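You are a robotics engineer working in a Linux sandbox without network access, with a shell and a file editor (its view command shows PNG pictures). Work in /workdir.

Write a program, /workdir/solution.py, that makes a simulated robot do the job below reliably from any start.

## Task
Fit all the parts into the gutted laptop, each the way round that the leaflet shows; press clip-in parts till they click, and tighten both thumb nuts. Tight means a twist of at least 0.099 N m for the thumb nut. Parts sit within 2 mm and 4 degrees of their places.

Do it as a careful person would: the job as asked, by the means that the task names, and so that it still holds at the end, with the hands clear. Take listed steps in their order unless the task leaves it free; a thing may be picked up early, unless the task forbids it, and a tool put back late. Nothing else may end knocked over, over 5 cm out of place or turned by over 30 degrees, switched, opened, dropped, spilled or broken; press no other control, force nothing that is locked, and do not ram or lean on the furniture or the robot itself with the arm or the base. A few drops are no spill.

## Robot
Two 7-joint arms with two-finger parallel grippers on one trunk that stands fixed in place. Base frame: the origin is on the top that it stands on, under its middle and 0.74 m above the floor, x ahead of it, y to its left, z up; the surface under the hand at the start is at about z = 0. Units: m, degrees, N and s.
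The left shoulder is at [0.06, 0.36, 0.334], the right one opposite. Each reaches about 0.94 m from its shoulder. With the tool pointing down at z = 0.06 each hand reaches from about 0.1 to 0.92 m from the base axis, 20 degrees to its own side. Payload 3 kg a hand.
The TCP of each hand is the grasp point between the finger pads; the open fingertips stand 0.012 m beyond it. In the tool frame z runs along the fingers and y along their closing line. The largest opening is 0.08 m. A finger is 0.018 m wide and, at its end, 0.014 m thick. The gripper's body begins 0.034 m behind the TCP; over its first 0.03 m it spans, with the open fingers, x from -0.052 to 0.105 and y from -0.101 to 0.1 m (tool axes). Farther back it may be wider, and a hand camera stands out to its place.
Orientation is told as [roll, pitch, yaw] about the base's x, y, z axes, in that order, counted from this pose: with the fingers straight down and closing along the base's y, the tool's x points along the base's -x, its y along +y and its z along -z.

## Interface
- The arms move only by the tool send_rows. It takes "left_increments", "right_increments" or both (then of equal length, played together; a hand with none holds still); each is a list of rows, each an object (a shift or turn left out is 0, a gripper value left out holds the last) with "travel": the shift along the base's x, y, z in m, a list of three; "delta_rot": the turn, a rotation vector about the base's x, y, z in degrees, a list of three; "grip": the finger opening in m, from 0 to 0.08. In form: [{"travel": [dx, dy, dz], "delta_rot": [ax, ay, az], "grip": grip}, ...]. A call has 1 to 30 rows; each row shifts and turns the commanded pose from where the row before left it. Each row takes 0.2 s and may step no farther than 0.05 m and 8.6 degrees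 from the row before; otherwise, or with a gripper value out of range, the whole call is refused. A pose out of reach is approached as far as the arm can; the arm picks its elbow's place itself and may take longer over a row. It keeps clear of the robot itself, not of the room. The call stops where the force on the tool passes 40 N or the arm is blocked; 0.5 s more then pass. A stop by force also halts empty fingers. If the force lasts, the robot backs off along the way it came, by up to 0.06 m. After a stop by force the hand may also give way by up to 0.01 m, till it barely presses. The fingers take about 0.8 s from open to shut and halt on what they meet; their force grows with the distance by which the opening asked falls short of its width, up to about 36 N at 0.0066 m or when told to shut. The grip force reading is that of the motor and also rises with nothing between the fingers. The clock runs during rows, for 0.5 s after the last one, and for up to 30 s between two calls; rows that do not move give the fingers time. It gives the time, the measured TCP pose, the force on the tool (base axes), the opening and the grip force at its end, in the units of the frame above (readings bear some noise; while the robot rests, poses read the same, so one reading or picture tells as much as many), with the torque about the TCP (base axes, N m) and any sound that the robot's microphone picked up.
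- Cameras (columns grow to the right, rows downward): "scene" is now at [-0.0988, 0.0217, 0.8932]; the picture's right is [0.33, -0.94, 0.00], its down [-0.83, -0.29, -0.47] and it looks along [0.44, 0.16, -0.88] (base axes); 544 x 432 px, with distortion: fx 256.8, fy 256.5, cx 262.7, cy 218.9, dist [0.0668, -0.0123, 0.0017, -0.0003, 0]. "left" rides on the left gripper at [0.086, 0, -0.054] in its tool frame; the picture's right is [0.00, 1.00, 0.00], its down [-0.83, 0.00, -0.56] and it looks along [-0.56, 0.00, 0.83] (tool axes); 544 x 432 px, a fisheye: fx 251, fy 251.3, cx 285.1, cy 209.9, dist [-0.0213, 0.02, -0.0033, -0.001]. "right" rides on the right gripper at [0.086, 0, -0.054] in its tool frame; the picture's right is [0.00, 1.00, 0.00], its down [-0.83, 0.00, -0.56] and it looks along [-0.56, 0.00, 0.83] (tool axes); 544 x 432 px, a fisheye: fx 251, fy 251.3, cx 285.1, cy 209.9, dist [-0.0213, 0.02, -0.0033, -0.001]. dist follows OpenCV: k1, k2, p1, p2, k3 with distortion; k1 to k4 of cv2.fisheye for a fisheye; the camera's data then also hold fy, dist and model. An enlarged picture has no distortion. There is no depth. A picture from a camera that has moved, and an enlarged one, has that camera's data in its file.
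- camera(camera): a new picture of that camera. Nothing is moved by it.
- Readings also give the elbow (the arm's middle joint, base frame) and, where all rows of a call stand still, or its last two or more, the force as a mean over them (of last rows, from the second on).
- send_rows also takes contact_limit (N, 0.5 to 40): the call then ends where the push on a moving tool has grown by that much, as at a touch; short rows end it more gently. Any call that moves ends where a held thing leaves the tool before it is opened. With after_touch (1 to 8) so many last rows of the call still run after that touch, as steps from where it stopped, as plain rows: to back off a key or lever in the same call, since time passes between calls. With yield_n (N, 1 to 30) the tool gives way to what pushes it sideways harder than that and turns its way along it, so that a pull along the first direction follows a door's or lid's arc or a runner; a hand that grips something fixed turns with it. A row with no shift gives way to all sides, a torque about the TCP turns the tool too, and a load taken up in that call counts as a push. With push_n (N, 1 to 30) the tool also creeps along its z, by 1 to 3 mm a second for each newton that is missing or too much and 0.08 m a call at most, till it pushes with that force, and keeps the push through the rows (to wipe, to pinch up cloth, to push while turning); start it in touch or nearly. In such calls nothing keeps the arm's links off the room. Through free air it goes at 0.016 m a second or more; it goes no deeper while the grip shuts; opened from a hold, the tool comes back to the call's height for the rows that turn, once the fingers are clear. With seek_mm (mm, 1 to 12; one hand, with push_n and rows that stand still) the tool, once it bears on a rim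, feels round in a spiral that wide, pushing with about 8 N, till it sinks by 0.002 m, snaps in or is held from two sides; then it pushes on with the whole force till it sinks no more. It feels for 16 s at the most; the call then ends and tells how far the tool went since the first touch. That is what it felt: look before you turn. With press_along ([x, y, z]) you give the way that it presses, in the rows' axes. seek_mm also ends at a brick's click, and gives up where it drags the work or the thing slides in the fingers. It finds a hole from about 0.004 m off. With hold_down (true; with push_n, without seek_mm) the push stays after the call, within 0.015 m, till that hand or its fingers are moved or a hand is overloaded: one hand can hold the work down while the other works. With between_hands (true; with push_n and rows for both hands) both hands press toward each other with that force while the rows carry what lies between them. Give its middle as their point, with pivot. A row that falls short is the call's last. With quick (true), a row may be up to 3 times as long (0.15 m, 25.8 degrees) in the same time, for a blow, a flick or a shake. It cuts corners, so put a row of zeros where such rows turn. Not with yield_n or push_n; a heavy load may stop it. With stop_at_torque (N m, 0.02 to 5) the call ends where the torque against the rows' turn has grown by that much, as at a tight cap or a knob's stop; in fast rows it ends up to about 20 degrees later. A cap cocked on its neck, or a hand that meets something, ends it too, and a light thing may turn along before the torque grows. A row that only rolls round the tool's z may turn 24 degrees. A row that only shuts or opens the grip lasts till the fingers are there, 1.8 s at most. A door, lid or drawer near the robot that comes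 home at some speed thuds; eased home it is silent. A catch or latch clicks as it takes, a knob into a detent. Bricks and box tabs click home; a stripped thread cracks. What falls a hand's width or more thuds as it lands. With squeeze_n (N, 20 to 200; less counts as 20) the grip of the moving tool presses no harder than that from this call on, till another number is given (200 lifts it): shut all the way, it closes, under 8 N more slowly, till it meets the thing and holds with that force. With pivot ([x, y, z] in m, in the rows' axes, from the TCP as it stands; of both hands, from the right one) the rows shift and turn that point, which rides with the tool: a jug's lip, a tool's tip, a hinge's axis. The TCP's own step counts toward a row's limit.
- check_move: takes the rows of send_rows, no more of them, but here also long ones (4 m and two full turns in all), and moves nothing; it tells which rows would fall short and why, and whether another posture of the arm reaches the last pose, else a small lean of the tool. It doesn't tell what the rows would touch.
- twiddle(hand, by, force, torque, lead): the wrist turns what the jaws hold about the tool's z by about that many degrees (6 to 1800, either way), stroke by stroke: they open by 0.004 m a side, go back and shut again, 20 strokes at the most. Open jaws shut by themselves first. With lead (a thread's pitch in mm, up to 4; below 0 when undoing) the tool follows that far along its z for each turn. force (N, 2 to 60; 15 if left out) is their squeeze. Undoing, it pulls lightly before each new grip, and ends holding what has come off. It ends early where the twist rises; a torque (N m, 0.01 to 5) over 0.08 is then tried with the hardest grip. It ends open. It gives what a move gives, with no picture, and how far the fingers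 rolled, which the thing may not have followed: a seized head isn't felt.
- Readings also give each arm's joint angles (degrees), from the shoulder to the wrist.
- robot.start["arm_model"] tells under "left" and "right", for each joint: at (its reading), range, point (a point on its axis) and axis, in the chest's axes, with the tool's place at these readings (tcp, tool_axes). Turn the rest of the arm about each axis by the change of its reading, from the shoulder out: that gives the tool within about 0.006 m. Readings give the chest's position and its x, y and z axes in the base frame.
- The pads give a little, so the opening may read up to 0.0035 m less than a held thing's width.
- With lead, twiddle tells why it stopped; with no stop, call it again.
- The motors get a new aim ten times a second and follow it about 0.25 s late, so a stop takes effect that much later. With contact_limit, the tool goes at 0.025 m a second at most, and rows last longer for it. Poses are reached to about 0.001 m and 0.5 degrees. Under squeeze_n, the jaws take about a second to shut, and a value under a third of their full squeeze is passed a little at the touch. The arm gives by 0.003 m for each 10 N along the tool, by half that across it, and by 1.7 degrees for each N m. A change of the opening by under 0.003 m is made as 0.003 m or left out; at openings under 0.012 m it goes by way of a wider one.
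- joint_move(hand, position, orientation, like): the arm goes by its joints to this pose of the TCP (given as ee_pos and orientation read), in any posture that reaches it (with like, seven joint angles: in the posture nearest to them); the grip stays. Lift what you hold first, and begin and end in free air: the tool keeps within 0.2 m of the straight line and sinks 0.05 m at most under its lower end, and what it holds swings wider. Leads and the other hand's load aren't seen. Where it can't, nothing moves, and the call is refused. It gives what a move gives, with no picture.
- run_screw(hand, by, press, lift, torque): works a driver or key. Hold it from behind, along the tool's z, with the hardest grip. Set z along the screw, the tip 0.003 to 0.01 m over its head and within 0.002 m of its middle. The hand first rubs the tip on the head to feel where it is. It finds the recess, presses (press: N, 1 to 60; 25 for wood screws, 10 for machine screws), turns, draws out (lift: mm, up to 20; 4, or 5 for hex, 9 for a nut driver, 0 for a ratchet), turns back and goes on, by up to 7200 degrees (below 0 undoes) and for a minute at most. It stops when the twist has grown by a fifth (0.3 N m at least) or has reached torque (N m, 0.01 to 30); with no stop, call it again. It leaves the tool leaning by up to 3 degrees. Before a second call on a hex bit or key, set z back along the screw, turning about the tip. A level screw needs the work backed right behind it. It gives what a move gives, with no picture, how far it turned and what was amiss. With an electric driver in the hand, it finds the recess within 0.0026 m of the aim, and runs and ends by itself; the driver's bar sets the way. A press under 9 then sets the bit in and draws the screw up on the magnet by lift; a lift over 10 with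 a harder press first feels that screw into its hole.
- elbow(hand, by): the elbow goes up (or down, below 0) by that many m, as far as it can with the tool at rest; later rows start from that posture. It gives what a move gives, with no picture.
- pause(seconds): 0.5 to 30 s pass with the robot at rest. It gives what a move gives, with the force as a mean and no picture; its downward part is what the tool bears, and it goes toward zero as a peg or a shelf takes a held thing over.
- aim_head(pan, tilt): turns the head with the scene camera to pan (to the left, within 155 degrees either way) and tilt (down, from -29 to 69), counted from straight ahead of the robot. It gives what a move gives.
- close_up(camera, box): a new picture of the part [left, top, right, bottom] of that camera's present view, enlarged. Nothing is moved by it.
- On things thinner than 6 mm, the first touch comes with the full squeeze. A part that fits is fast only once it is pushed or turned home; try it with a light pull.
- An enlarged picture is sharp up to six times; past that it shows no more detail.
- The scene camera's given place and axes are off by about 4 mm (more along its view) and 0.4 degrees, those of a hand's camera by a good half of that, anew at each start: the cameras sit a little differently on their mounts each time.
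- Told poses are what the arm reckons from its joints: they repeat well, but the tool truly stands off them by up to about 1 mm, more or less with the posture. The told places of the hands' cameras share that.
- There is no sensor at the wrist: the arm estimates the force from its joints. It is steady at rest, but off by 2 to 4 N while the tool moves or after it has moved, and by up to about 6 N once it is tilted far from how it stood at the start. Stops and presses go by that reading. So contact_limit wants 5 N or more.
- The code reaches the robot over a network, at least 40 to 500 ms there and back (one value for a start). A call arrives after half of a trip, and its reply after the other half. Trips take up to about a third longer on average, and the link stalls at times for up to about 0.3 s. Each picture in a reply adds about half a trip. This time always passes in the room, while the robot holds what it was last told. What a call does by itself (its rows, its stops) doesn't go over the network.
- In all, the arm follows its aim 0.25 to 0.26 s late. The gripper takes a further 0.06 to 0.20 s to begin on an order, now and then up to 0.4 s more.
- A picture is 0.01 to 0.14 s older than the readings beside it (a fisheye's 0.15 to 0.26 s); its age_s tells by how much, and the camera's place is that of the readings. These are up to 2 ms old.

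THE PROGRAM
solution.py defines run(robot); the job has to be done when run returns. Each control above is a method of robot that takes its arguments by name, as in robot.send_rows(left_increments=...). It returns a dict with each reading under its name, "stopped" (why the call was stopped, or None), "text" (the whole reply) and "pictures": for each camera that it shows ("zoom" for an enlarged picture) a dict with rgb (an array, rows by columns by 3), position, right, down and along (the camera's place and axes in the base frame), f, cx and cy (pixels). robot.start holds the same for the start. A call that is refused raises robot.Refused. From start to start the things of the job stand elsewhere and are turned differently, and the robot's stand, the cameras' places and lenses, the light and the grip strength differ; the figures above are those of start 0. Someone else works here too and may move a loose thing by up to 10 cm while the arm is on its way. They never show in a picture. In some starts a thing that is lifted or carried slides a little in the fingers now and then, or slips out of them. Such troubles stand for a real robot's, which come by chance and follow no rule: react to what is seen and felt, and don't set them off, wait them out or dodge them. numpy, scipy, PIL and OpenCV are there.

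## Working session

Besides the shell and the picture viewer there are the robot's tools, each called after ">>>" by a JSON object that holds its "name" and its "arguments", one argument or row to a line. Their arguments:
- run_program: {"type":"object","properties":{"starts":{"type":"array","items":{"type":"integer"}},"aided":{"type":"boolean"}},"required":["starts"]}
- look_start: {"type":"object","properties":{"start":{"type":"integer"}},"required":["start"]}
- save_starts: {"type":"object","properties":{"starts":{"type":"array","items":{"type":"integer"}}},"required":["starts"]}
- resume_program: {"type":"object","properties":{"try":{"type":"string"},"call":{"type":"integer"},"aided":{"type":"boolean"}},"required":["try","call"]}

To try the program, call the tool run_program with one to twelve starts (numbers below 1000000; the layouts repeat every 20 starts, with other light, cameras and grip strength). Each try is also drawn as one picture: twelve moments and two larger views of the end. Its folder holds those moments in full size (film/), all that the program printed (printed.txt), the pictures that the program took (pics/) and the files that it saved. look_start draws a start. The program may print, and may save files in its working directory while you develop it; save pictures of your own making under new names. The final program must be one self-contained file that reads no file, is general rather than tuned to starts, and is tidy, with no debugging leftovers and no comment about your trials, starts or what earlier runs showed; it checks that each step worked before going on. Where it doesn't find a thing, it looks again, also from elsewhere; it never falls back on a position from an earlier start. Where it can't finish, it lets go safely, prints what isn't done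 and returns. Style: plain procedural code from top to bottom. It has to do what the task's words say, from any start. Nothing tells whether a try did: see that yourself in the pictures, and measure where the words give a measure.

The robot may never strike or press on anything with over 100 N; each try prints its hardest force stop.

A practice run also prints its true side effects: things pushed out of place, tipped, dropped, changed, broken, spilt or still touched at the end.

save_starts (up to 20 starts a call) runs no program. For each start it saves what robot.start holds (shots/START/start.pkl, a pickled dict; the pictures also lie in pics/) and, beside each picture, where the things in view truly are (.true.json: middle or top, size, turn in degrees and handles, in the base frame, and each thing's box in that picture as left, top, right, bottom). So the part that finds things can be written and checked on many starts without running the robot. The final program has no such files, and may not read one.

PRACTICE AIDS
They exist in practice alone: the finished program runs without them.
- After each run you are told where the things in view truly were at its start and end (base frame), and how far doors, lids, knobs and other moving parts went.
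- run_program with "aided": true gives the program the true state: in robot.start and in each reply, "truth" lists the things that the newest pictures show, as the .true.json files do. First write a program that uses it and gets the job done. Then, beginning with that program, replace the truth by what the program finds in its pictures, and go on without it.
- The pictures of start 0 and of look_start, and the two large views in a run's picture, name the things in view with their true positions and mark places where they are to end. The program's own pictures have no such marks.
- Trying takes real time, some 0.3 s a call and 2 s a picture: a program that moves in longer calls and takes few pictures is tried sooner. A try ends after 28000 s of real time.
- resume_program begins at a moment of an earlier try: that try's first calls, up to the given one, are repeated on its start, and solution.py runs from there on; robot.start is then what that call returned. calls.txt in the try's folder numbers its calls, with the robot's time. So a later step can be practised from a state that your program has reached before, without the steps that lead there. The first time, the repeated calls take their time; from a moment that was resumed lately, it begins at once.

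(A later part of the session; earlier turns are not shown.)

View /workdir/pics/a.png

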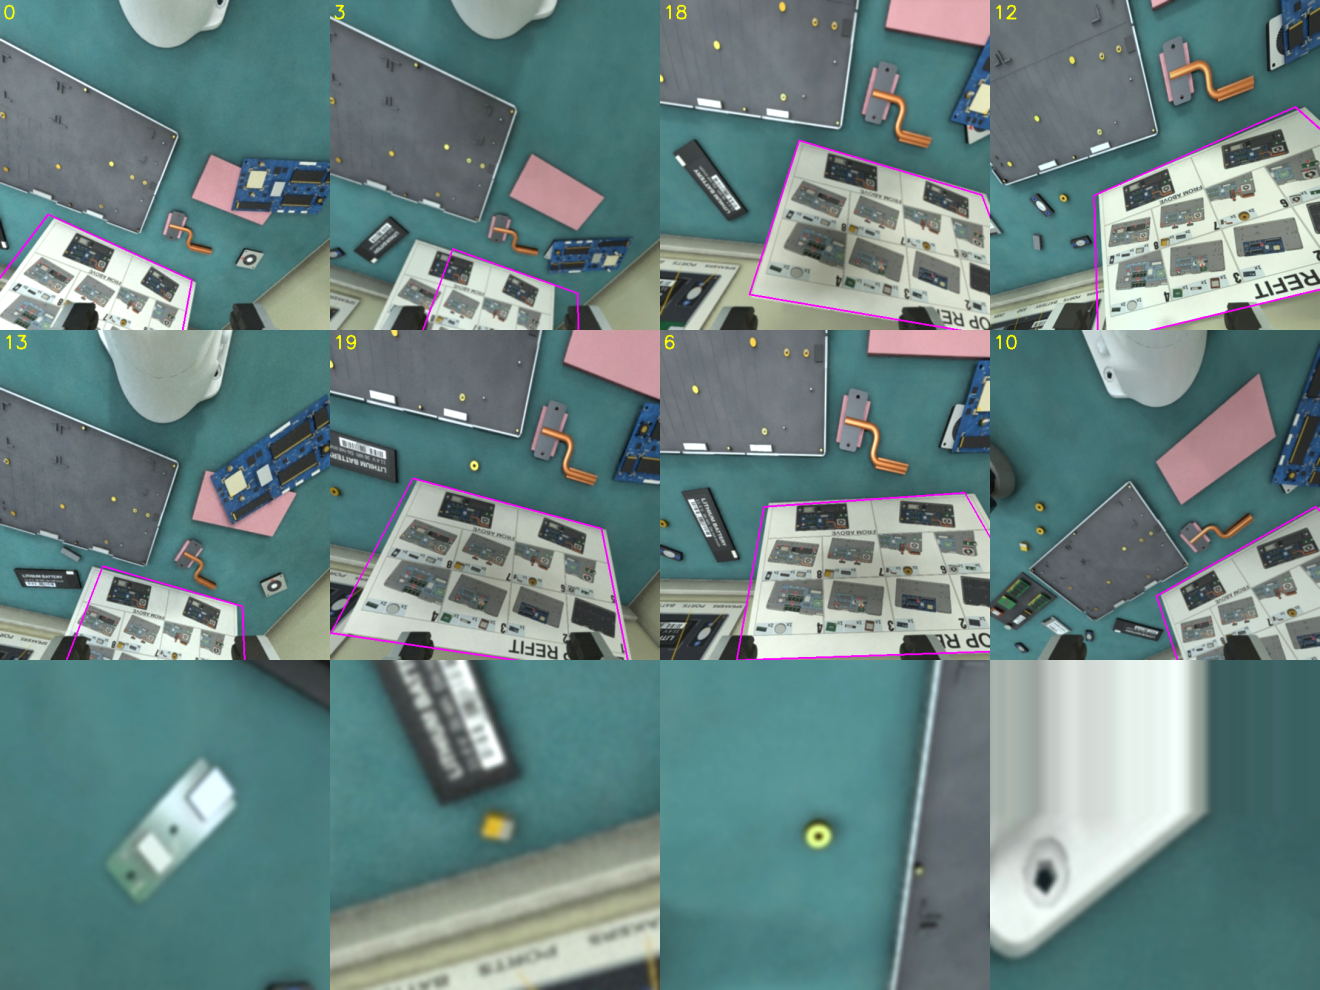

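```bash
cd /workdir; wc -l src/*.py dev/*.py; cat build.sh; cat solution.py; cat src/10_base.py src/20_models.py
```

```text
    74 src/10_base.py
   154 src/20_models.py
   259 src/30_arms.py
   116 src/40_pictures.py
   167 src/50_finding.py
   173 src/60_locating.py
   161 src/70_handling.py
    17 src/90_run.py
    74 dev/bundle.py
    23 dev/cal_lap.py
    37 dev/cal_left.py
    22 dev/cal_left2.py
    50 dev/cal_parts.py
    20 dev/cal_parts2.py
    17 dev/cal_parts3.py
    24 dev/cal_pts.py
   126 dev/core.py
    38 dev/kin.py
    79 dev/lib.py
  1121 dev/main.py
    15 dev/meas.py
    36 dev/off.py
     8 dev/t1.py
    11 dev/t2.py
    15 dev/t3.py
    16 dev/t4.py
    20 dev/t5.py
    22 dev/t_col.py
    25 dev/t_det.py
    10 dev/t_leaf.py
    14 dev/t_plan0.py
     9 dev/t_show.py
     9 dev/tri.py
    33 dev/wrap.py
  2995 total
cat /workdir/src/[0-9]*.py > /workdir/dev/main.py
import sys; sys.path.insert(0,'/workdir/dev')
from wrap import *
def run(robot):
    m.get_ready(Proxy(robot))
    pickle.dump(({k:v for k,v in m.room.items() if k!='views'},m.arms,{k:v for k,v in m.now.items() if k!='pictures'}),open('state.pkl','wb'))
"""Refit the gutted laptop: find each part with the hand cameras, set it in its place, press it home, tighten the nuts.

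A pose is a 4 x 4 matrix in metres. A model is a list of upright prisms, written in millimetres in the thing's own
frame. The laptop's frame has x to the right and y toward the hinges; each part has the same axes once it is fitted.
"""
import heapq
import itertools

import cv2
import numpy as np
from numpy.linalg import inv, norm
from scipy.optimize import least_squares
from scipy.spatial.transform import Rotation

MM = 0.001
DEGREE = np.pi / 180
HANDS = ("left", "right")


class Trouble(Exception):
    """A step did not work as it should."""


# ---------------------------------------------------------------- poses

def frame(position=(0, 0, 0), axes=np.eye(3)):
    pose = np.eye(4)
    pose[:3, :3], pose[:3, 3] = axes, position
    return pose


def turn(x=0.0, y=0.0, z=0.0):
    return Rotation.from_euler("xyz", [x, y, z], degrees=True).as_matrix()


def flat(x, y, z, yaw=0.0):
    return frame((x, y, z), turn(z=yaw))


def upright(x, y, z, yaw, lean=0.0):
    """The tool with its fingers down, leaning about its closing line."""
    return frame((x, y, z), turn(y=lean + 180, z=yaw))


def raised(pose, by):
    return frame((0, 0, by)) @ pose


def nudge(step):
    return frame(step[:3], Rotation.from_rotvec(step[3:]).as_matrix())


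def difference(pose):
    return np.r_[pose[:3, 3], Rotation.from_matrix(pose[:3, :3]).as_rotvec()]


def carry(pose, points):
    return np.asarray(points) @ pose[:3, :3].T + pose[:3, 3]


def heading(pose):
    """The yaw of a thing or of the tool, in degrees."""
    return np.degrees(np.arctan2(-pose[0, 1], pose[1, 1]))


def apart(a, b):
    return norm(a[:2, 3] - b[:2, 3])


def doubt(across, up, tilt, yaw):
    """The covariance of a pose, from millimetres and degrees."""
    return np.diag(np.r_[across * MM, across * MM, up * MM, tilt * DEGREE, tilt * DEGREE, yaw * DEGREE] ** 2)


# ---------------------------------------------------------------- what the things look like

TABLE, PINK, FLOOR, HOLE = (70, 115, 115), (220, 150, 165), (94, 101, 104), (45, 50, 50)
DARK, GREY, SILVER, STEEL, WHITE = (58, 63, 63), (118, 127, 130), (160, 171, 174), (195, 208, 208), (212, 226, 224)
GREEN, BLUE, RED = (62, 118, 88), (62, 90, 128), (145, 72, 66)
YELLOW, GOLD, COPPER, BEIGE = (228, 200, 88), (195, 178, 90), (177, 114, 70), (215, 214, 180)


def prism(rim, low, high, colour, sharp=True):
    """The rim runs anticlockwise. Only sharp prisms have edges to measure by; the others just hide things."""
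    return {"rim": np.array(rim, float) * MM, "low": low * MM, "high": high * MM, "colour": colour, "sharp": sharp}


def block(x, y, wide, deep, low, high, colour, corner=0.0, sharp=True):
    rim = []
    for k, (sx, sy) in enumerate(((1, 1), (-1, 1), (-1, -1), (1, -1))):
        for a in np.radians(90 * k + np.linspace(0, 90, 4 if corner else 1)):
            rim.append((x + sx * (wide / 2 - corner) + corner * np.cos(a),
                        y + sy * (deep / 2 - corner) + corner * np.sin(a)))
    return prism(rim, low, high, colour, sharp)


def patch(left, right, front, back, level, colour):
    return block((left + right) / 2, (front + back) / 2, right - left, back - front, level, level, colour)


def disc(x, y, wide, low, high, colour, deep=None, sharp=True):
    a = np.linspace(0, 2 * np.pi, 20, endpoint=False)
    return prism(np.c_[x + wide / 2 * np.cos(a), y + (deep or wide) / 2 * np.sin(a)], low, high, colour, sharp)


def pipe_side(offset):
    a = np.radians(np.linspace(0, 90, 7))
    first = np.c_[-31 - (15 + offset) * np.sin(a), 15 - (15 + offset) * np.cos(a)]
    second = np.c_[-61 + (15 - offset) * np.cos(a), 31 + (15 - offset) * np.sin(a)]
    return np.vstack([(14, -offset), first, second, (-116, 46 - offset)])


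BOARD_POSTS = ((-66, -14), (-66, 82), (130, -14), (130, 82), (32, 34))
PINS = [(-66, 82, 18.5), (130, -14, 18.5), (-140, -6, 16.8), (-112, -6, 16.8), (-146, 31, 16.5), (-100, 77, 16.5),
        *((x, y, 16.5) for x in (-148, 148) for y in (-51, -89))]
BOSSES = [(x, y) for x in (-162, 0, 162) for y in (-106, 106)]
WALLS = ((0, -113.7, 328, 2.5), (-168.7, -65, 2.5, 88), (-168.7, 60, 2.5, 98), (168.7, -24, 2.5, 170),
         (168.7, 97, 2.5, 24), (0, 113.7, 55, 2.5), (-125, 113.7, 78, 2.5), (125, 113.7, 78, 2.5))
CARD_SOCKETS = ((38, 26, 65.5), (38, -24, 65.5), (89, 28, 19.9))
CHIPS = ((-96.5, 23.5, 7.4), (-96.5, 11.5, 7.4), (-96.5, -0.5, 7.4), (-28.9, 34.9, 14.7), (-13.5, 36.4, 9.6),
         (-38, -16, 8.5), (23.5, 0.4, 7.5), (53.8, 0.4, 7.7), (84, 0, 8.75))
MODELS = {
    "leaflet": [
        patch(-200, 200, 1, 9, 0, WHITE), patch(-215, 215, -12, -3, 0, TABLE), patch(208, 225, -3, 6, 0, TABLE)],
    "laptop": [
        block(0, 0, 339.5, 229.5, 0, 9.5, FLOOR, sharp=False),
        *(disc(x, y, 8.1, 13, 13, GOLD) for x, y in BOARD_POSTS),
        *(disc(x, -6, 7.3, 11.9, 11.9, GOLD) for x in (-140, -112)),
        *(disc(x, y, 3.6, 9.5, top - 2, FLOOR, sharp=False) for x, y, top in PINS),
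        *(disc(x, y, 1.9, top, top, WHITE) for x, y, top in PINS),
        *(disc(x, y, 6, 9.5, 16.2, DARK, sharp=False) for x, y in BOSSES),
        *(disc(x, y, 3.2, 16.3, 16.3, GOLD) for x, y in BOSSES),
        *(block(x, 105, 40, 12, 9.5, 16.8, STEEL, sharp=False) for x in (-57, 57)),
        *(block(x, 105, 36.6, 8.5, 18, 18, WHITE) for x in (-57, 57)),
        *(block(*wall, 9.5, 17.4, FLOOR, sharp=False) for wall in WALLS),
        *(block(*wall, 17.5, 17.5, STEEL) for wall in WALLS)],
    "main board": [
        block(0, 0, 208.15, 108.15, 0, 1.6, BLUE, 2), block(-19, 0, 21.7, 29.7, 1.6, 10.6, STEEL, 0.7),
        disc(-98, 48, 4.5, 1.61, 1.61, HOLE), disc(98, -48, 4.5, 1.61, 1.61, HOLE),
        block(-68, 16, 34, 34, 1.6, 4.9, BEIGE),
        *(disc(-68, y, 9.3, 1.6, 7.55, GOLD) for y in (46, -14)),
        *(disc(-68, y, 5, 7.55, 14.5, STEEL, sharp=False) for y in (46, -14)),
        *(disc(-68, y, 3, 17, 17, WHITE) for y in (46, -14)),
        *(block(x, y, wide, 23.6, 1.6, 4.9, DARK) for x, y, wide in CARD_SOCKETS),
        *(block(x, y - 10.7, wide, 2.2, 4.95, 4.95, GOLD) for x, y, wide in CARD_SOCKETS),
        block(-56, -40, 77.5, 15.9, 1.6, 4.9, DARK), block(-93.65, -40, 2.2, 15.9, 4.95, 4.95, GOLD),
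        disc(89, -22, 16, 1.6, 4.9, DARK), disc(89, -22, 8.1, 4.95, 4.95, GOLD),
        block(27, 50.5, 34.2, 5.2, 1.6, 2.9, WHITE),
        *(block(x, -50.6, 14.2, 5.2, 1.6, 2.9, WHITE) for x in (11, 37, 67)),
        *(block(x, y, wide, wide, 1.8, 1.8, DARK) for x, y, wide in CHIPS)],
    "processor": [
        block(0, 0, 37.7, 37.7, 0, 1.6, GREEN), block(0, 0, 18.1, 11.9, 1.6, 2.5, GREY),
        prism([(-18.1, -18.1), (-10, -18.1), (-18.1, -10)], 1.65, 1.65, YELLOW)],
    "solid state stick": [
        block(0, 0, 80.3, 22.1, 0, 1.65, DARK), block(9.1, 0, 47.6, 17.5, 1.65, 3.45, DARK, sharp=False),
        patch(-14, 32.2, -8.06, 8.06, 3.5, WHITE), patch(-40.1, -36, -10.2, 10.2, 1.66, GOLD)],
    "wifi card": [
        block(0, 0, 22.15, 30.2, 0, 1.68, RED, 1), block(0, 0, 18, 18, 1.68, 3.45, GREY, sharp=False),
        block(0, 0, 17.1, 17.1, 3.5, 3.5, WHITE), *(disc(x, 12, 2.7, 2.9, 2.9, GOLD) for x in (-5, 5)),
        patch(-9.06, -3.75, -14.9, -11.35, 1.69, GOLD), patch(-1.35, 9.5, -14.9, -11.35, 1.69, GOLD)],
    "ram module": [
        block(0, 0, 67.9, 30.2, 0, 1.64, GREEN, 1),
        *(block(16.07 * k, 2, 12.1, 18.1, 1.64, 3.27, DARK) for k in (-1.5, -0.5, 0.5, 1.5)),
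        patch(-32.3, -10.2, -14.9, -11.35, 1.65, GOLD), patch(-6.8, 31.7, -14.9, -11.35, 1.65, GOLD)],
    "coin cell": [disc(0, 0, 20.1, 0, 2.85, STEEL)],
    "cooling fan": [
        block(0, 0, 56.2, 56.2, 0, 9.85, DARK, 3), block(0, 0, 55.8, 55.8, 9.9, 9.9, STEEL, 3),
        disc(0, 0, 38.1, 9.91, 9.91, DARK), disc(0, 0, 15.1, 9.92, 9.92, STEEL),
        prism([(0, 27.2), (-6.75, 20.1), (6.75, 20.1)], 9.92, 9.92, RED),
        *(disc(s, s, 4.5, 9.91, 9.91, HOLE) for s in (-23, 23))],
    "port board": [
        block(0, 0, 62.25, 28.15, 0, 1.56, GREEN, 2), block(-23.5, 0, 16.5, 14.5, 1.56, 9.3, STEEL),
        block(10.55, 0, 8.9, 18, 1.56, 7.8, WHITE), *(disc(x, 0, 4.4, 1.57, 1.57, HOLE) for x in (-3, 25))],
    "heat sink": [
        block(0, 0, 30, 76, 10.7, 13.7, GREY, 4), *(disc(0, y, 5.9, 13.71, 13.71, HOLE) for y in (-30, 30)),
        block(-86.8, 46.2, 57.8, 16.2, 0, 13.3, COPPER),
        prism(np.vstack([pipe_side(-5), pipe_side(5)[::-1]]), 13.8, 15.5, COPPER)],
    "thumb nut": [disc(0, 0, 16.2, 0, 8.5, GOLD), disc(0, 0, 6, 8.51, 8.51, HOLE)],
    "hinge cover": [block(0, 0, 43.8, 15.65, 0, 10.2, GREY, 0.6)],
    "charging jack": [block(0, 0, 17.9, 13.8, 0, 10.7, YELLOW, 1), patch(-8.06, -1.94, -7.17, 7.17, 11.3, STEEL)],
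    "hard disk": [
        block(0, 0, 78.1, 53.6, 0, 8.3, SILVER), patch(-21.75, 34.25, -21, 21, 8.9, WHITE),
        patch(-39, -32.7, -18, 18, 8.9, DARK)],
    "battery": [
        block(0, 0, 160, 55.6, 0, 8.4, DARK), patch(-64.3, 14.2, -22.1, -9, 8.9, WHITE),
        patch(54.1, 72.8, 19.9, 28.2, 8.9, WHITE)],
    "speaker": [
        block(0, 0, 24.1, 50.2, 0, 9, DARK, 3.5), disc(0, 0, 16.15, 9.5, 9.5, STEEL, 25.7),
        *(disc(0, y, 8.45, 9.55, 9.55, BLUE) for y in (-19, 19)),
        *(disc(0, y, 4.3, 9.56, 9.56, HOLE) for y in (-19, 19))],
}
ALIKE_AFTER = {"coin cell": 30, "thumb nut": 30, "hinge cover": 180, "speaker": 180}
TRAY = 14 * MM
CARDS = ("processor", "solid state stick", "wifi card", "ram module", "coin cell")

# The leaflet's steps: each part and where its foot belongs in the laptop.
STEPS = (("main board", 32, 34, 13),
         ("processor", -36, 50, 17.9), ("solid state stick", -24, -6, 17.9), ("wifi card", 121, 62, 17.9),
         ("ram module", 70, 60, 17.9), ("ram module", 70, 10, 17.9), ("coin cell", 121, 12, 17.9),
         ("cooling fan", -123, 54, 9.5), ("port board", -137, -6, 11.9),
         ("heat sink", -36, 50, 9.8), ("thumb nut", -36, 80, 23.5), ("thumb nut", -36, 20, 23.5),
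         ("hinge cover", -57, 105, 9.5), ("hinge cover", 57, 105, 9.5), ("charging jack", 158, 72, 9.5),
         ("hard disk", 85, -70, 9.5), ("battery", -44, -70, 9.5), ("speaker", -148, -70, 9.5), ("speaker", 148, -70, 9.5))

# Grips that leave the fingers room in the laptop, the best first: where on the part (x, y), the closing line,
# the width there, the fingertips' height over the part's foot, and how far over its seat the part is let go.
GRIPS = {"main board": [(-19, 0, "y", 29.7, 7.6, 0)],
         "processor": [(0, 0, "x", 37.7, -1.2, 0)],
         "solid state stick": [(5, 0, "y", 22.1, -1.2, 0)],
         "wifi card": [(0, 0, "x", 22.15, -1.0, 1.2)],
         "ram module": [(0, 0, "y", 30.2, -1.2, 0)],
         "coin cell": [(0, 0, "y", 20.1, 0.3, 2.4)],
         "cooling fan": [(0, 0, "y", 56.2, 4.5, 0), (0, 0, "x", 56.2, 5.5, 0)],
         "port board": [(10.5, 0, "y", 18, 2.5, 0)],
         "heat sink": [(-46, 23, "x", 10, 12, 0)],
         "thumb nut": [(0, 0, "x", 16.2, 4.2, 0)],
         "hinge cover": [(0, 6.5, "x", 43.8, 5.7, 3)],
         "charging jack": [(-2, 0, "y", 13.8, 4.5, 0)],
         "hard disk": [(0, 0, "y", 53.6, 3, 0)],
         "battery": [(0, 0, "y", 55.6, 3, 0)],
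         "speaker": [(0, 0, "y", 50.2, 3, 0), (0, 0, "x", 24.1, 4.5, 4.5)]}
# Where a part is pressed home (x, y), and how high it is there.
PRESS = {"main board": (-19, 0, 10.6), "processor": (0, 0, 2.5), "solid state stick": (0, 0, 3.5),
         "wifi card": (0, 0, 3.5), "ram module": (0, 0, 3.27), "coin cell": (0, 0, 2.85), "cooling fan": (0, 0, 9.9),
         "port board": (10.5, 0, 7.8), "hinge cover": (0, 0, 10.2), "charging jack": (0, 0, 11.3),
         "hard disk": (0, 0, 8.9), "battery": (0, 0, 8.4), "speaker": (0, 0, 9.5)}
```

```bash
cd /workdir; cat src/30_arms.py src/40_pictures.py
```

```text
# ---------------------------------------------------------------- the arms and the room about them

now = {}        # the latest readings
arms = {}       # for each hand: its joints, its camera, what it holds
room = {}       # the table's edges, the leaflet's pose, the pictures of the whole table

TIP = 0.012             # the fingertips beyond the tool's point
CRUISE = 0.07           # the tool's height over all that lies on the table
OVER_ALL = 0.36         # the tool's height over the leaflet, too
HAND_BALLS = np.array([
    *((0, y, -0.066, 0.033) for y in (-0.07, -0.035, 0, 0.035, 0.07)), (0.087, 0, -0.06, 0.024),
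    (0.06, 0, -0.08, 0.024), (-0.032, 0, -0.058, 0.022), (0, -0.03, 0, 0.014), (0, 0.03, 0, 0.014),
    (0, 0, -0.12, 0.05), (0.03, 0, -0.125, 0.048), (0, 0, -0.18, 0.052), (0, 0, -0.25, 0.055)])


def learn_arms(start):
    chest = frame(start["chest position"], np.array(start["chest axes"]).T)
    for hand in HANDS:
        model = start["arm_model"][hand]
        axes = np.array(model["axis"]) @ chest[:3, :3].T
        tool = frame(model["tcp"], Rotation.from_matrix(np.array(model["tool_axes"]).T).as_matrix())
        arms[hand] = {"at": np.array(model["at"]), "range": np.array(model["range"]), "tool": chest @ tool,
                      "points": carry(chest, model["point"]), "axes": axes / norm(axes, axis=1)[:, None],
                      "lens": start["pictures"][hand], "mount": np.eye(4), "load": None, "parked": False}


def other(hand):
    return HANDS[hand == "left"]


def tool_pose(hand):
    return frame(now[hand + "_ee_pos"], turn(*now[hand + "_orientation"]) @ turn(y=180))


def posture(hand):
    return np.array(now[hand + "_joint angles"])


def bearing_of(hand, point):
    x, y = point[:2] - arms[hand]["points"][0, :2]
    return np.degrees(np.arctan2(y, x))


def chain(hand, joints):
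    """A point on each joint, each joint's axis, and the tool's pose."""
    arm = arms[hand]
    turns = Rotation.from_rotvec(arm["axes"] * (joints - arm["at"])[:, None], degrees=True).as_matrix()
    axes, shift, points, ways = np.eye(3), np.zeros(3), np.empty((7, 3)), np.empty((7, 3))
    for k, point in enumerate(arm["points"]):
        points[k], ways[k] = axes @ point + shift, axes @ arm["axes"][k]
        axes = axes @ turns[k]
        shift = points[k] - axes @ point
    return points, ways, frame(shift, axes) @ arm["tool"]


def solve(hand, pose, joints):
    """The joint angles near the given ones that reach the pose, with the last joint left as it is."""
    joints, (low, high) = np.array(joints, float), arms[hand]["range"].T
    for _ in range(20):
        points, ways, tool = chain(hand, joints)
        miss = np.r_[pose[:3, 3] - tool[:3, 3], 0.3 * difference(pose @ inv(tool))[3:]]
        if norm(miss) < 0.3 * MM:
            return joints if (joints > low + 2).all() and (joints < high - 2).all() and joints[3] > 30 else None
        slope = np.c_[np.cross(ways, tool[:3, 3] - points), 0.3 * ways].T[:, :6]
        step = np.degrees(np.linalg.solve(slope.T @ slope + (1e-5 + 0.02 * miss @ miss) * np.eye(6), slope.T @ miss))
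        joints[:6] += step * min(1, 25 / np.abs(step).max())
    return None


def balls(hand, joints):
    """Balls (x, y, z, radius) that cover the arm: the foot and shoulder first, the hand and its load last."""
    (_, shoulder, upper, elbow, wrist, _, _), ways, tool = chain(hand, joints)
    links = [(shoulder * (1, 1, 0.15), 0.085), (shoulder * (1, 1, 0.4), 0.07), (shoulder * (1, 1, 0.65), 0.075),
             *((shoulder + s * ways[1], 0.075) for s in (-0.055, 0.055)), ((shoulder + upper) / 2, 0.07),
             *((elbow + s * ways[3], 0.075) for s in (-0.045, 0.045)), (wrist - 0.3 * ways[4] * mirror(hand), 0.07),
             *((wrist - s * ways[4] * mirror(hand), 0.085) for s in (0.1, 0.2)),
             *((wrist + s * ways[5], 0.062) for s in (-0.06, 0.06))]
    own = HAND_BALLS if arms[hand]["load"] is None else np.vstack([HAND_BALLS, arms[hand]["load"]["balls"]])
    return np.vstack([[(*centre, radius) for centre, radius in links], np.c_[carry(tool, own[:, :3]), own[:, 3]]])


def mirror(hand):
    return np.sign(arms[hand]["axes"][0, 2])


def outside(*gaps):
    """The distance from a body, given the distances from its faces."""
    return norm(np.maximum(gaps, 0), axis=0) + np.minimum(np.max(gaps, axis=0), 0)


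def room_gap(points):
    """How far each point is from the walls, the bench behind, the head's pole and the leaflet."""
    x, y, z = points.T
    gaps = [room["back"] - x, room["left"] - y, y - room["right"], outside(x - room["front"] + 0.14, z - 0.25),
            np.hypot(x, y) - 0.028, outside(np.hypot(x, y) - 0.058, z - 0.05),
            outside(np.abs(x + 0.028) - 0.104, np.abs(y) - 0.038, np.abs(z - 0.093) - 0.014)]
    if "leaflet" in room:
        along, behind, _ = carry(inv(room["leaflet"]), points).T
        gaps.append(outside(np.abs(along) - 0.218, np.maximum(0.485 * z - 0.875 * behind - 0.006, z - 0.28)))
    else:
        gaps.append(outside(0.35 - x, z - 0.3))
    return np.min(gaps, axis=0)


def between(some, others):
    return (norm(some[:, None, :3] - others[:, :3], axis=2) - some[:, None, 3] - others[:, 3]).min()


def clearance(hand, joints, beside):
    """The least gap between the arm and the room, its own foot, or the balls beside it."""
    own = balls(hand, joints)
    return min((room_gap(own[5:, :3]) - own[5:, 3]).min(), between(own[11:], own[:5]) - 0.012,
               between(own[5:], beside) - 0.02)


def postures(hand, pose):
    """The postures that reach the pose with room to spare, the plainest first."""
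    x, y, _ = pose[:3, 3] - arms[hand]["points"][0]
    bearing, side, (low, high) = np.degrees(np.arctan2(y, x)), mirror(hand), arms[hand]["range"][6]
    foot = balls(other(hand), posture(other(hand)))[:5]
    if np.hypot(x, y) > 0.88 or (room_gap(carry(pose, HAND_BALLS[:, :3])) < HAND_BALLS[:, 3]).any():
        return
    for swing in (0, 25, -25) + (70, -70, 140, -140) * bool(np.hypot(x, y) < 0.34):
        roll = (side * (bearing - heading(pose) + swing) - low) % 360 + low
        if low + 6 < roll < high - 6:
            out = swing / 140
            joints = solve(hand, pose, [side * (bearing + 10 * out), 10, -15 * side * out, 140 + 18 * abs(out),
                                        -147 * side * out, 30 - 38 * abs(out), roll])
            if joints is not None and clearance(hand, joints, foot) > 0:
                yield joints


def reachable(hand, pose):
    return next(postures(hand, pose), None) is not None


def leg(hand, start, end, beside, splits=3):
    """The postures that lead from one to another without sinking, swinging up or touching, or None."""
    first, middle, last = (chain(hand, joints)[2] for joints in (start, (start + end) / 2, end))
    sag = (first[2, 3] + last[2, 3]) / 2 - middle[2, 3]
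    if splits and abs(sag) > (0.008 if min(first[2, 3], last[2, 3]) < 0.15 else 0.015):
        level = solve(hand, raised(middle, sag), (start + end) / 2)
        if level is not None:
            halves = leg(hand, start, level, beside, splits - 1), leg(hand, level, end, beside, splits - 1)
            return halves[0] + halves[1] if all(halves) else None
    least = min(0.0, clearance(hand, start, beside) - MM)
    for share in np.linspace(1, 0, int(np.abs(end - start).max() / 4) + 2)[:-1]:
        joints = start + share * (end - start)
        sunk = chain(hand, joints)[2][2, 3] < min(first[2, 3], last[2, 3], CRUISE) - 0.012
        if sunk or clearance(hand, joints, beside) < least:
            return None
    return [end]


def route(hand, goal):
    """The shortest way found to a posture: straight, or by way of postures that are drawn in or raised."""
    start, foot = posture(hand), arms[hand]["points"][0]
    beside = balls(other(hand), posture(other(hand)))
    stops = [(start, 0), (goal, 0)]
    for tool in (chain(hand, start)[2], chain(hand, goal)[2]):
        x, y, _ = tool[:3, 3] - foot
        own = np.degrees(np.arctan2(y, x))
        for bearing, height, roll in itertools.product((own, own / 2), (max(tool[2, 3], CRUISE), OVER_ALL + 0.03),
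                                                       (start[6], goal[6])):
            place = foot[:2] + 0.36 * np.array([np.cos(bearing * DEGREE), np.sin(bearing * DEGREE)])
            joints = solve(hand, upright(*place, height, bearing - mirror(hand) * roll),
                           [mirror(hand) * bearing, 10, 0, 140, 0, 30, roll])
            if joints is not None and clearance(hand, joints, beside) > 0:
                stops.append((joints, 20 + 400 * height))
    queue, ways = [(0.0, 0, 0)], {}
    while queue:
        cost, to, since = heapq.heappop(queue)
        way = None if to in ways else leg(hand, stops[since][0], stops[to][0], beside) if to else []
        if way is not None:
            ways[to] = ways.get(since, []) + way
            if to == 1:
                return ways[to]
            for k, (joints, toll) in enumerate(stops):
                heapq.heappush(queue, (cost + toll + norm(joints - stops[to][0]), k, to))
    return None


# ---------------------------------------------------------------- moves

def send(robot, hand, rows, **options):
    now.update(robot.send_rows(**{hand + "_increments": rows}, **options))
    arms[hand]["parked"] = False
    return now["stopped"]


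def rows_to(hand, pose, pace=0.03):
    tool = tool_pose(hand)
    shift, spin = pose[:3, 3] - tool[:3, 3], np.degrees(difference(pose @ inv(tool))[3:])
    count = min(28, int(max(norm(shift) / pace, norm(spin) / 7)) + 1)
    return [{"travel": (shift / count).tolist(), "delta_rot": (spin / count).tolist()}] * count


def glide(robot, hand, pose, pace=0.03, within=2 * MM):
    """Move the tool in a straight line through free air."""
    for _ in range(3):
        if send(robot, hand, rows_to(hand, pose, pace) + [{}]):
            raise Trouble(f"the {hand} hand was stopped: {now['stopped']}")
        if norm(tool_pose(hand)[:3, 3] - pose[:3, 3]) < within:
            return
    if norm(tool_pose(hand)[:3, 3] - pose[:3, 3]) > 3 * MM:
        raise Trouble(f"the {hand} hand fell short of its aim")


def feel(robot, hand, pose, limit):
    """Creep toward a pose until the hand meets something; tell whether it did."""
    return bool(send(robot, hand, rows_to(hand, pose, MM), contact_limit=limit))


def grip(robot, hand, opening):
    send(robot, hand, [{"grip": float(np.clip(opening, 0, 0.08))}, {}])
    return now[hand + "_finger_gap"]


def swing(robot, hand, pose, joints):
    angles = Rotation.from_matrix(pose[:3, :3] @ turn(y=180)).as_euler("xyz", degrees=True)
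    try:
        now.update(robot.joint_move(hand=hand, position=pose[:3, 3].tolist(), orientation=angles.tolist(),
                                    like=joints.tolist()))
    except robot.Refused:
        return False
    arms[hand]["parked"] = False
    if now["stopped"]:
        raise Trouble(f"the {hand} arm was stopped: {now['stopped']}")
    return True


def travel(robot, hand, poses):
    """Go to the first of these poses to which there is a clear way."""
    if tool_pose(hand)[2, 3] < CRUISE - 5 * MM:
        glide(robot, hand, raised(tool_pose(hand), CRUISE - tool_pose(hand)[2, 3]))
    for pose in poses:
        for joints in postures(hand, pose):
            way = route(hand, joints)
            if way and all(swing(robot, hand, chain(hand, stop)[2], stop) for stop in way[:-1]) \
                    and swing(robot, hand, pose, joints):
                return pose
    raise Trouble(f"the {hand} hand has no clear way to its aim")


def park(robot, hand):
    """Draw the arm in, up and to its own side."""
    if not arms[hand]["parked"]:
        x, y, _ = arms[hand]["points"][0]
        bearings = np.sign(y) * np.arange(70, -11, -10)
        travel(robot, hand, [upright(x + 0.33 * np.cos(b * DEGREE), y + 0.33 * np.sin(b * DEGREE), OVER_ALL + 0.04, b)
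                             for b in bearings])
        arms[hand]["parked"] = True


def go(robot, hand, poses):
    park(robot, other(hand))
    return travel(robot, hand, poses)


# ---------------------------------------------------------------- pictures

CAMERA = frame((0.086, 0, -0.054), np.array([(0, 1, 0), (-0.8276, 0, -0.5613), (-0.5613, 0, 0.8276)]).T)


def project(view, points):
    seen = carry(inv(view["pose"]), points)
    return view["f"] * seen[..., :2] / np.maximum(seen[..., 2:], 0.01) + view["centre"]


def sample(image, pixels, how=cv2.INTER_LINEAR, outside=0):
    pixels = np.asarray(pixels, np.float32).reshape(len(pixels), -1, 2)
    return cv2.remap(image, pixels[..., 0], pixels[..., 1], how, borderValue=outside)


def as_view(picture):
    axes = Rotation.from_matrix(np.array([picture["right"], picture["down"], picture["along"]]).T).as_matrix()
    return {"pose": frame(picture["position"], axes), "f": picture["f"], "rgb": picture["rgb"].astype(np.float32),
            "centre": np.array([picture["cx"], picture["cy"]])}


def is_teal(rgb):
    red, green, blue = np.moveaxis(rgb, -1, 0)
    return (green > 1.15 * red + 2) & (blue > 1.1 * red) & (np.abs(green - blue) < 0.25 * green)


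def picture_of(robot, hand, point, reach):
    """An enlarged view of what lies within reach of a point, with the hand's own parts marked as hidden."""
    arm, camera = arms[hand], tool_pose(hand) @ CAMERA
    lens, ray = arm["lens"], carry(inv(camera @ arm["mount"]), point)
    middle = lens["f"] * np.arctan2(norm(ray[:2]), ray[2]) * ray[:2] / (norm(ray[:2]) + 1e-9) + (lens["cx"], lens["cy"])
    half = np.clip(lens["f"] * np.arctan(reach / norm(ray)), 45, 150)
    middle = np.clip(middle, half, np.array(lens["rgb"].shape[1::-1]) - half)
    box = [int(edge) for edge in (*(middle - half), *(middle + half))]
    view = as_view(robot.close_up(camera=hand, box=box)["pictures"]["zoom"])
    view.update(told=view["pose"], pose=view["pose"] @ arm["mount"], hand=hand, point=np.array(point), maps={},
                rgb=cv2.GaussianBlur(view["rgb"], (0, 0), 0.8))
    view["hidden"] = np.zeros(view["rgb"].shape[:2], np.uint8)
    gap = now[hand + "_finger_gap"] / 2
    finger = [(x, gap + y, z) for x in (-0.011, 0.011) for y, z in ((-MM, TIP), (0.015, TIP), (-MM, -0.04), (0.036, -0.04))]
    body = list(itertools.product((-0.05, 0.035), (-0.11, 0.11), (-0.031, -0.06)))
    for corners in (np.array(finger), np.array(finger) * (1, -1, 1), np.array(body)):
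        hide(view, carry(tool_pose(hand), corners))
    return view


def hide(view, corners, margin=1):
    outline = cv2.convexHull(np.clip(project(view, corners), -9999, 9999).astype(np.int32))
    cv2.fillConvexPoly(view["hidden"], outline, 1)
    cv2.polylines(view["hidden"], [outline], True, 1, 2 * margin)


def measure_room(robot):
    """Find the table's edges, and with them the walls, by the head's camera."""
    x, y = np.meshgrid(np.arange(-0.4, 1.1, 0.004), np.arange(-1.4, 1.6, 0.004))
    table = np.zeros(x.shape, np.uint8)
    for pan, tilt in ((50, 58), (-45, 62), (0, 62)):
        now.update(robot.aim_head(pan=pan, tilt=tilt))
        picture = robot.camera(camera="scene")["pictures"]["scene"]
        view = as_view(picture)
        lens = np.array([[view["f"], 0, picture["cx"]], [0, picture["fy"], picture["cy"]], [0, 0, 1]])
        straight = cv2.undistort(cv2.blur(view["rgb"], (2, 2)), lens, np.array(picture["dist"]))
        table |= sample(np.uint8(is_teal(straight)), project(view, np.dstack([x, y, 0 * x])), cv2.INTER_NEAREST)
    table = cv2.morphologyEx(table, cv2.MORPH_OPEN, np.ones((9, 9), np.uint8))
    across, along = x[0, table.sum(0) > 60], y[table.sum(1) > 25, 0]
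    if len(across) < 50 or len(along) < 50:
        raise Trouble("the table is not in sight")
    room.update(front=across.min(), back=across.max(), right=along.min(), left=along.max())


def in_sight(hand, pose, point):
    ray = np.linspace(carry(pose, CAMERA[:3, 3]), point, 12)[:-1]
    feet = np.vstack([balls(h, posture(h))[:3] for h in HANDS])
    return between(np.c_[ray, 0 * ray[:, 0]], feet) > 0 and ("leaflet" not in room or room_gap(ray).min() > 0)


def overlook(robot, hand, point, height, turned=0):
    """Bring the camera over a point, with the tool at this height and the wrist turned about so much from plain."""
    plain, options = bearing_of(hand, point) + turned, []
    for slant, aside in itertools.product((10, 22, 34, 44), range(-180, 180, 30)):
        ahead = (height - CAMERA[2, 3]) * np.tan(slant * DEGREE) - CAMERA[0, 3]
        place = carry(flat(point[0], point[1], height, plain + aside), (-ahead, 0, 0))
        options.append((5 * slant + abs(aside), upright(*place, plain + aside)))
    return go(robot, hand, (pose for _, pose in sorted(options, key=lambda o: o[0]) if in_sight(hand, pose, point)))


def nearest_hands(point):
    return sorted(HANDS, key=lambda hand: norm(arms[hand]["points"][0, :2] - point[:2]))


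def balance(hand):
    """Scale the camera's colours so that the table has its own."""
    table = [view["rgb"][is_teal(view["rgb"])] for view in room["views"] if view["hand"] == hand]
    if not sum(len(pixels) for pixels in table):
        raise Trouble(f"the {hand} camera does not see the table")
    arms[hand]["gain"] = np.float32(TABLE / np.median(np.vstack(table), axis=0))


def survey(robot, turned=0):
    """Take pictures of the whole table from above."""
    room["views"] = []
    across = np.linspace(room["left"] - 0.17, room["right"] + 0.17, 6)
    spots = [np.array((x, y, 0.0)) for y in across for x in (room["back"] - 0.19, room["front"] + 0.2)]
    feet = np.array([arms[hand]["points"][0, :2] for hand in HANDS])
    for hand in HANDS:
        for spot in spots:
            if nearest_hands(spot)[0] == hand:
                spot[0] += 0.14 * (norm(feet - spot[:2], axis=1).min() < 0.15)
                try:
                    overlook(robot, hand, spot, OVER_ALL, turned)
                    room["views"].append(picture_of(robot, hand, spot, 0.27))
                except Trouble as trouble:
                    print("Part of the table is not seen:", trouble)
        balance(hand)
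```

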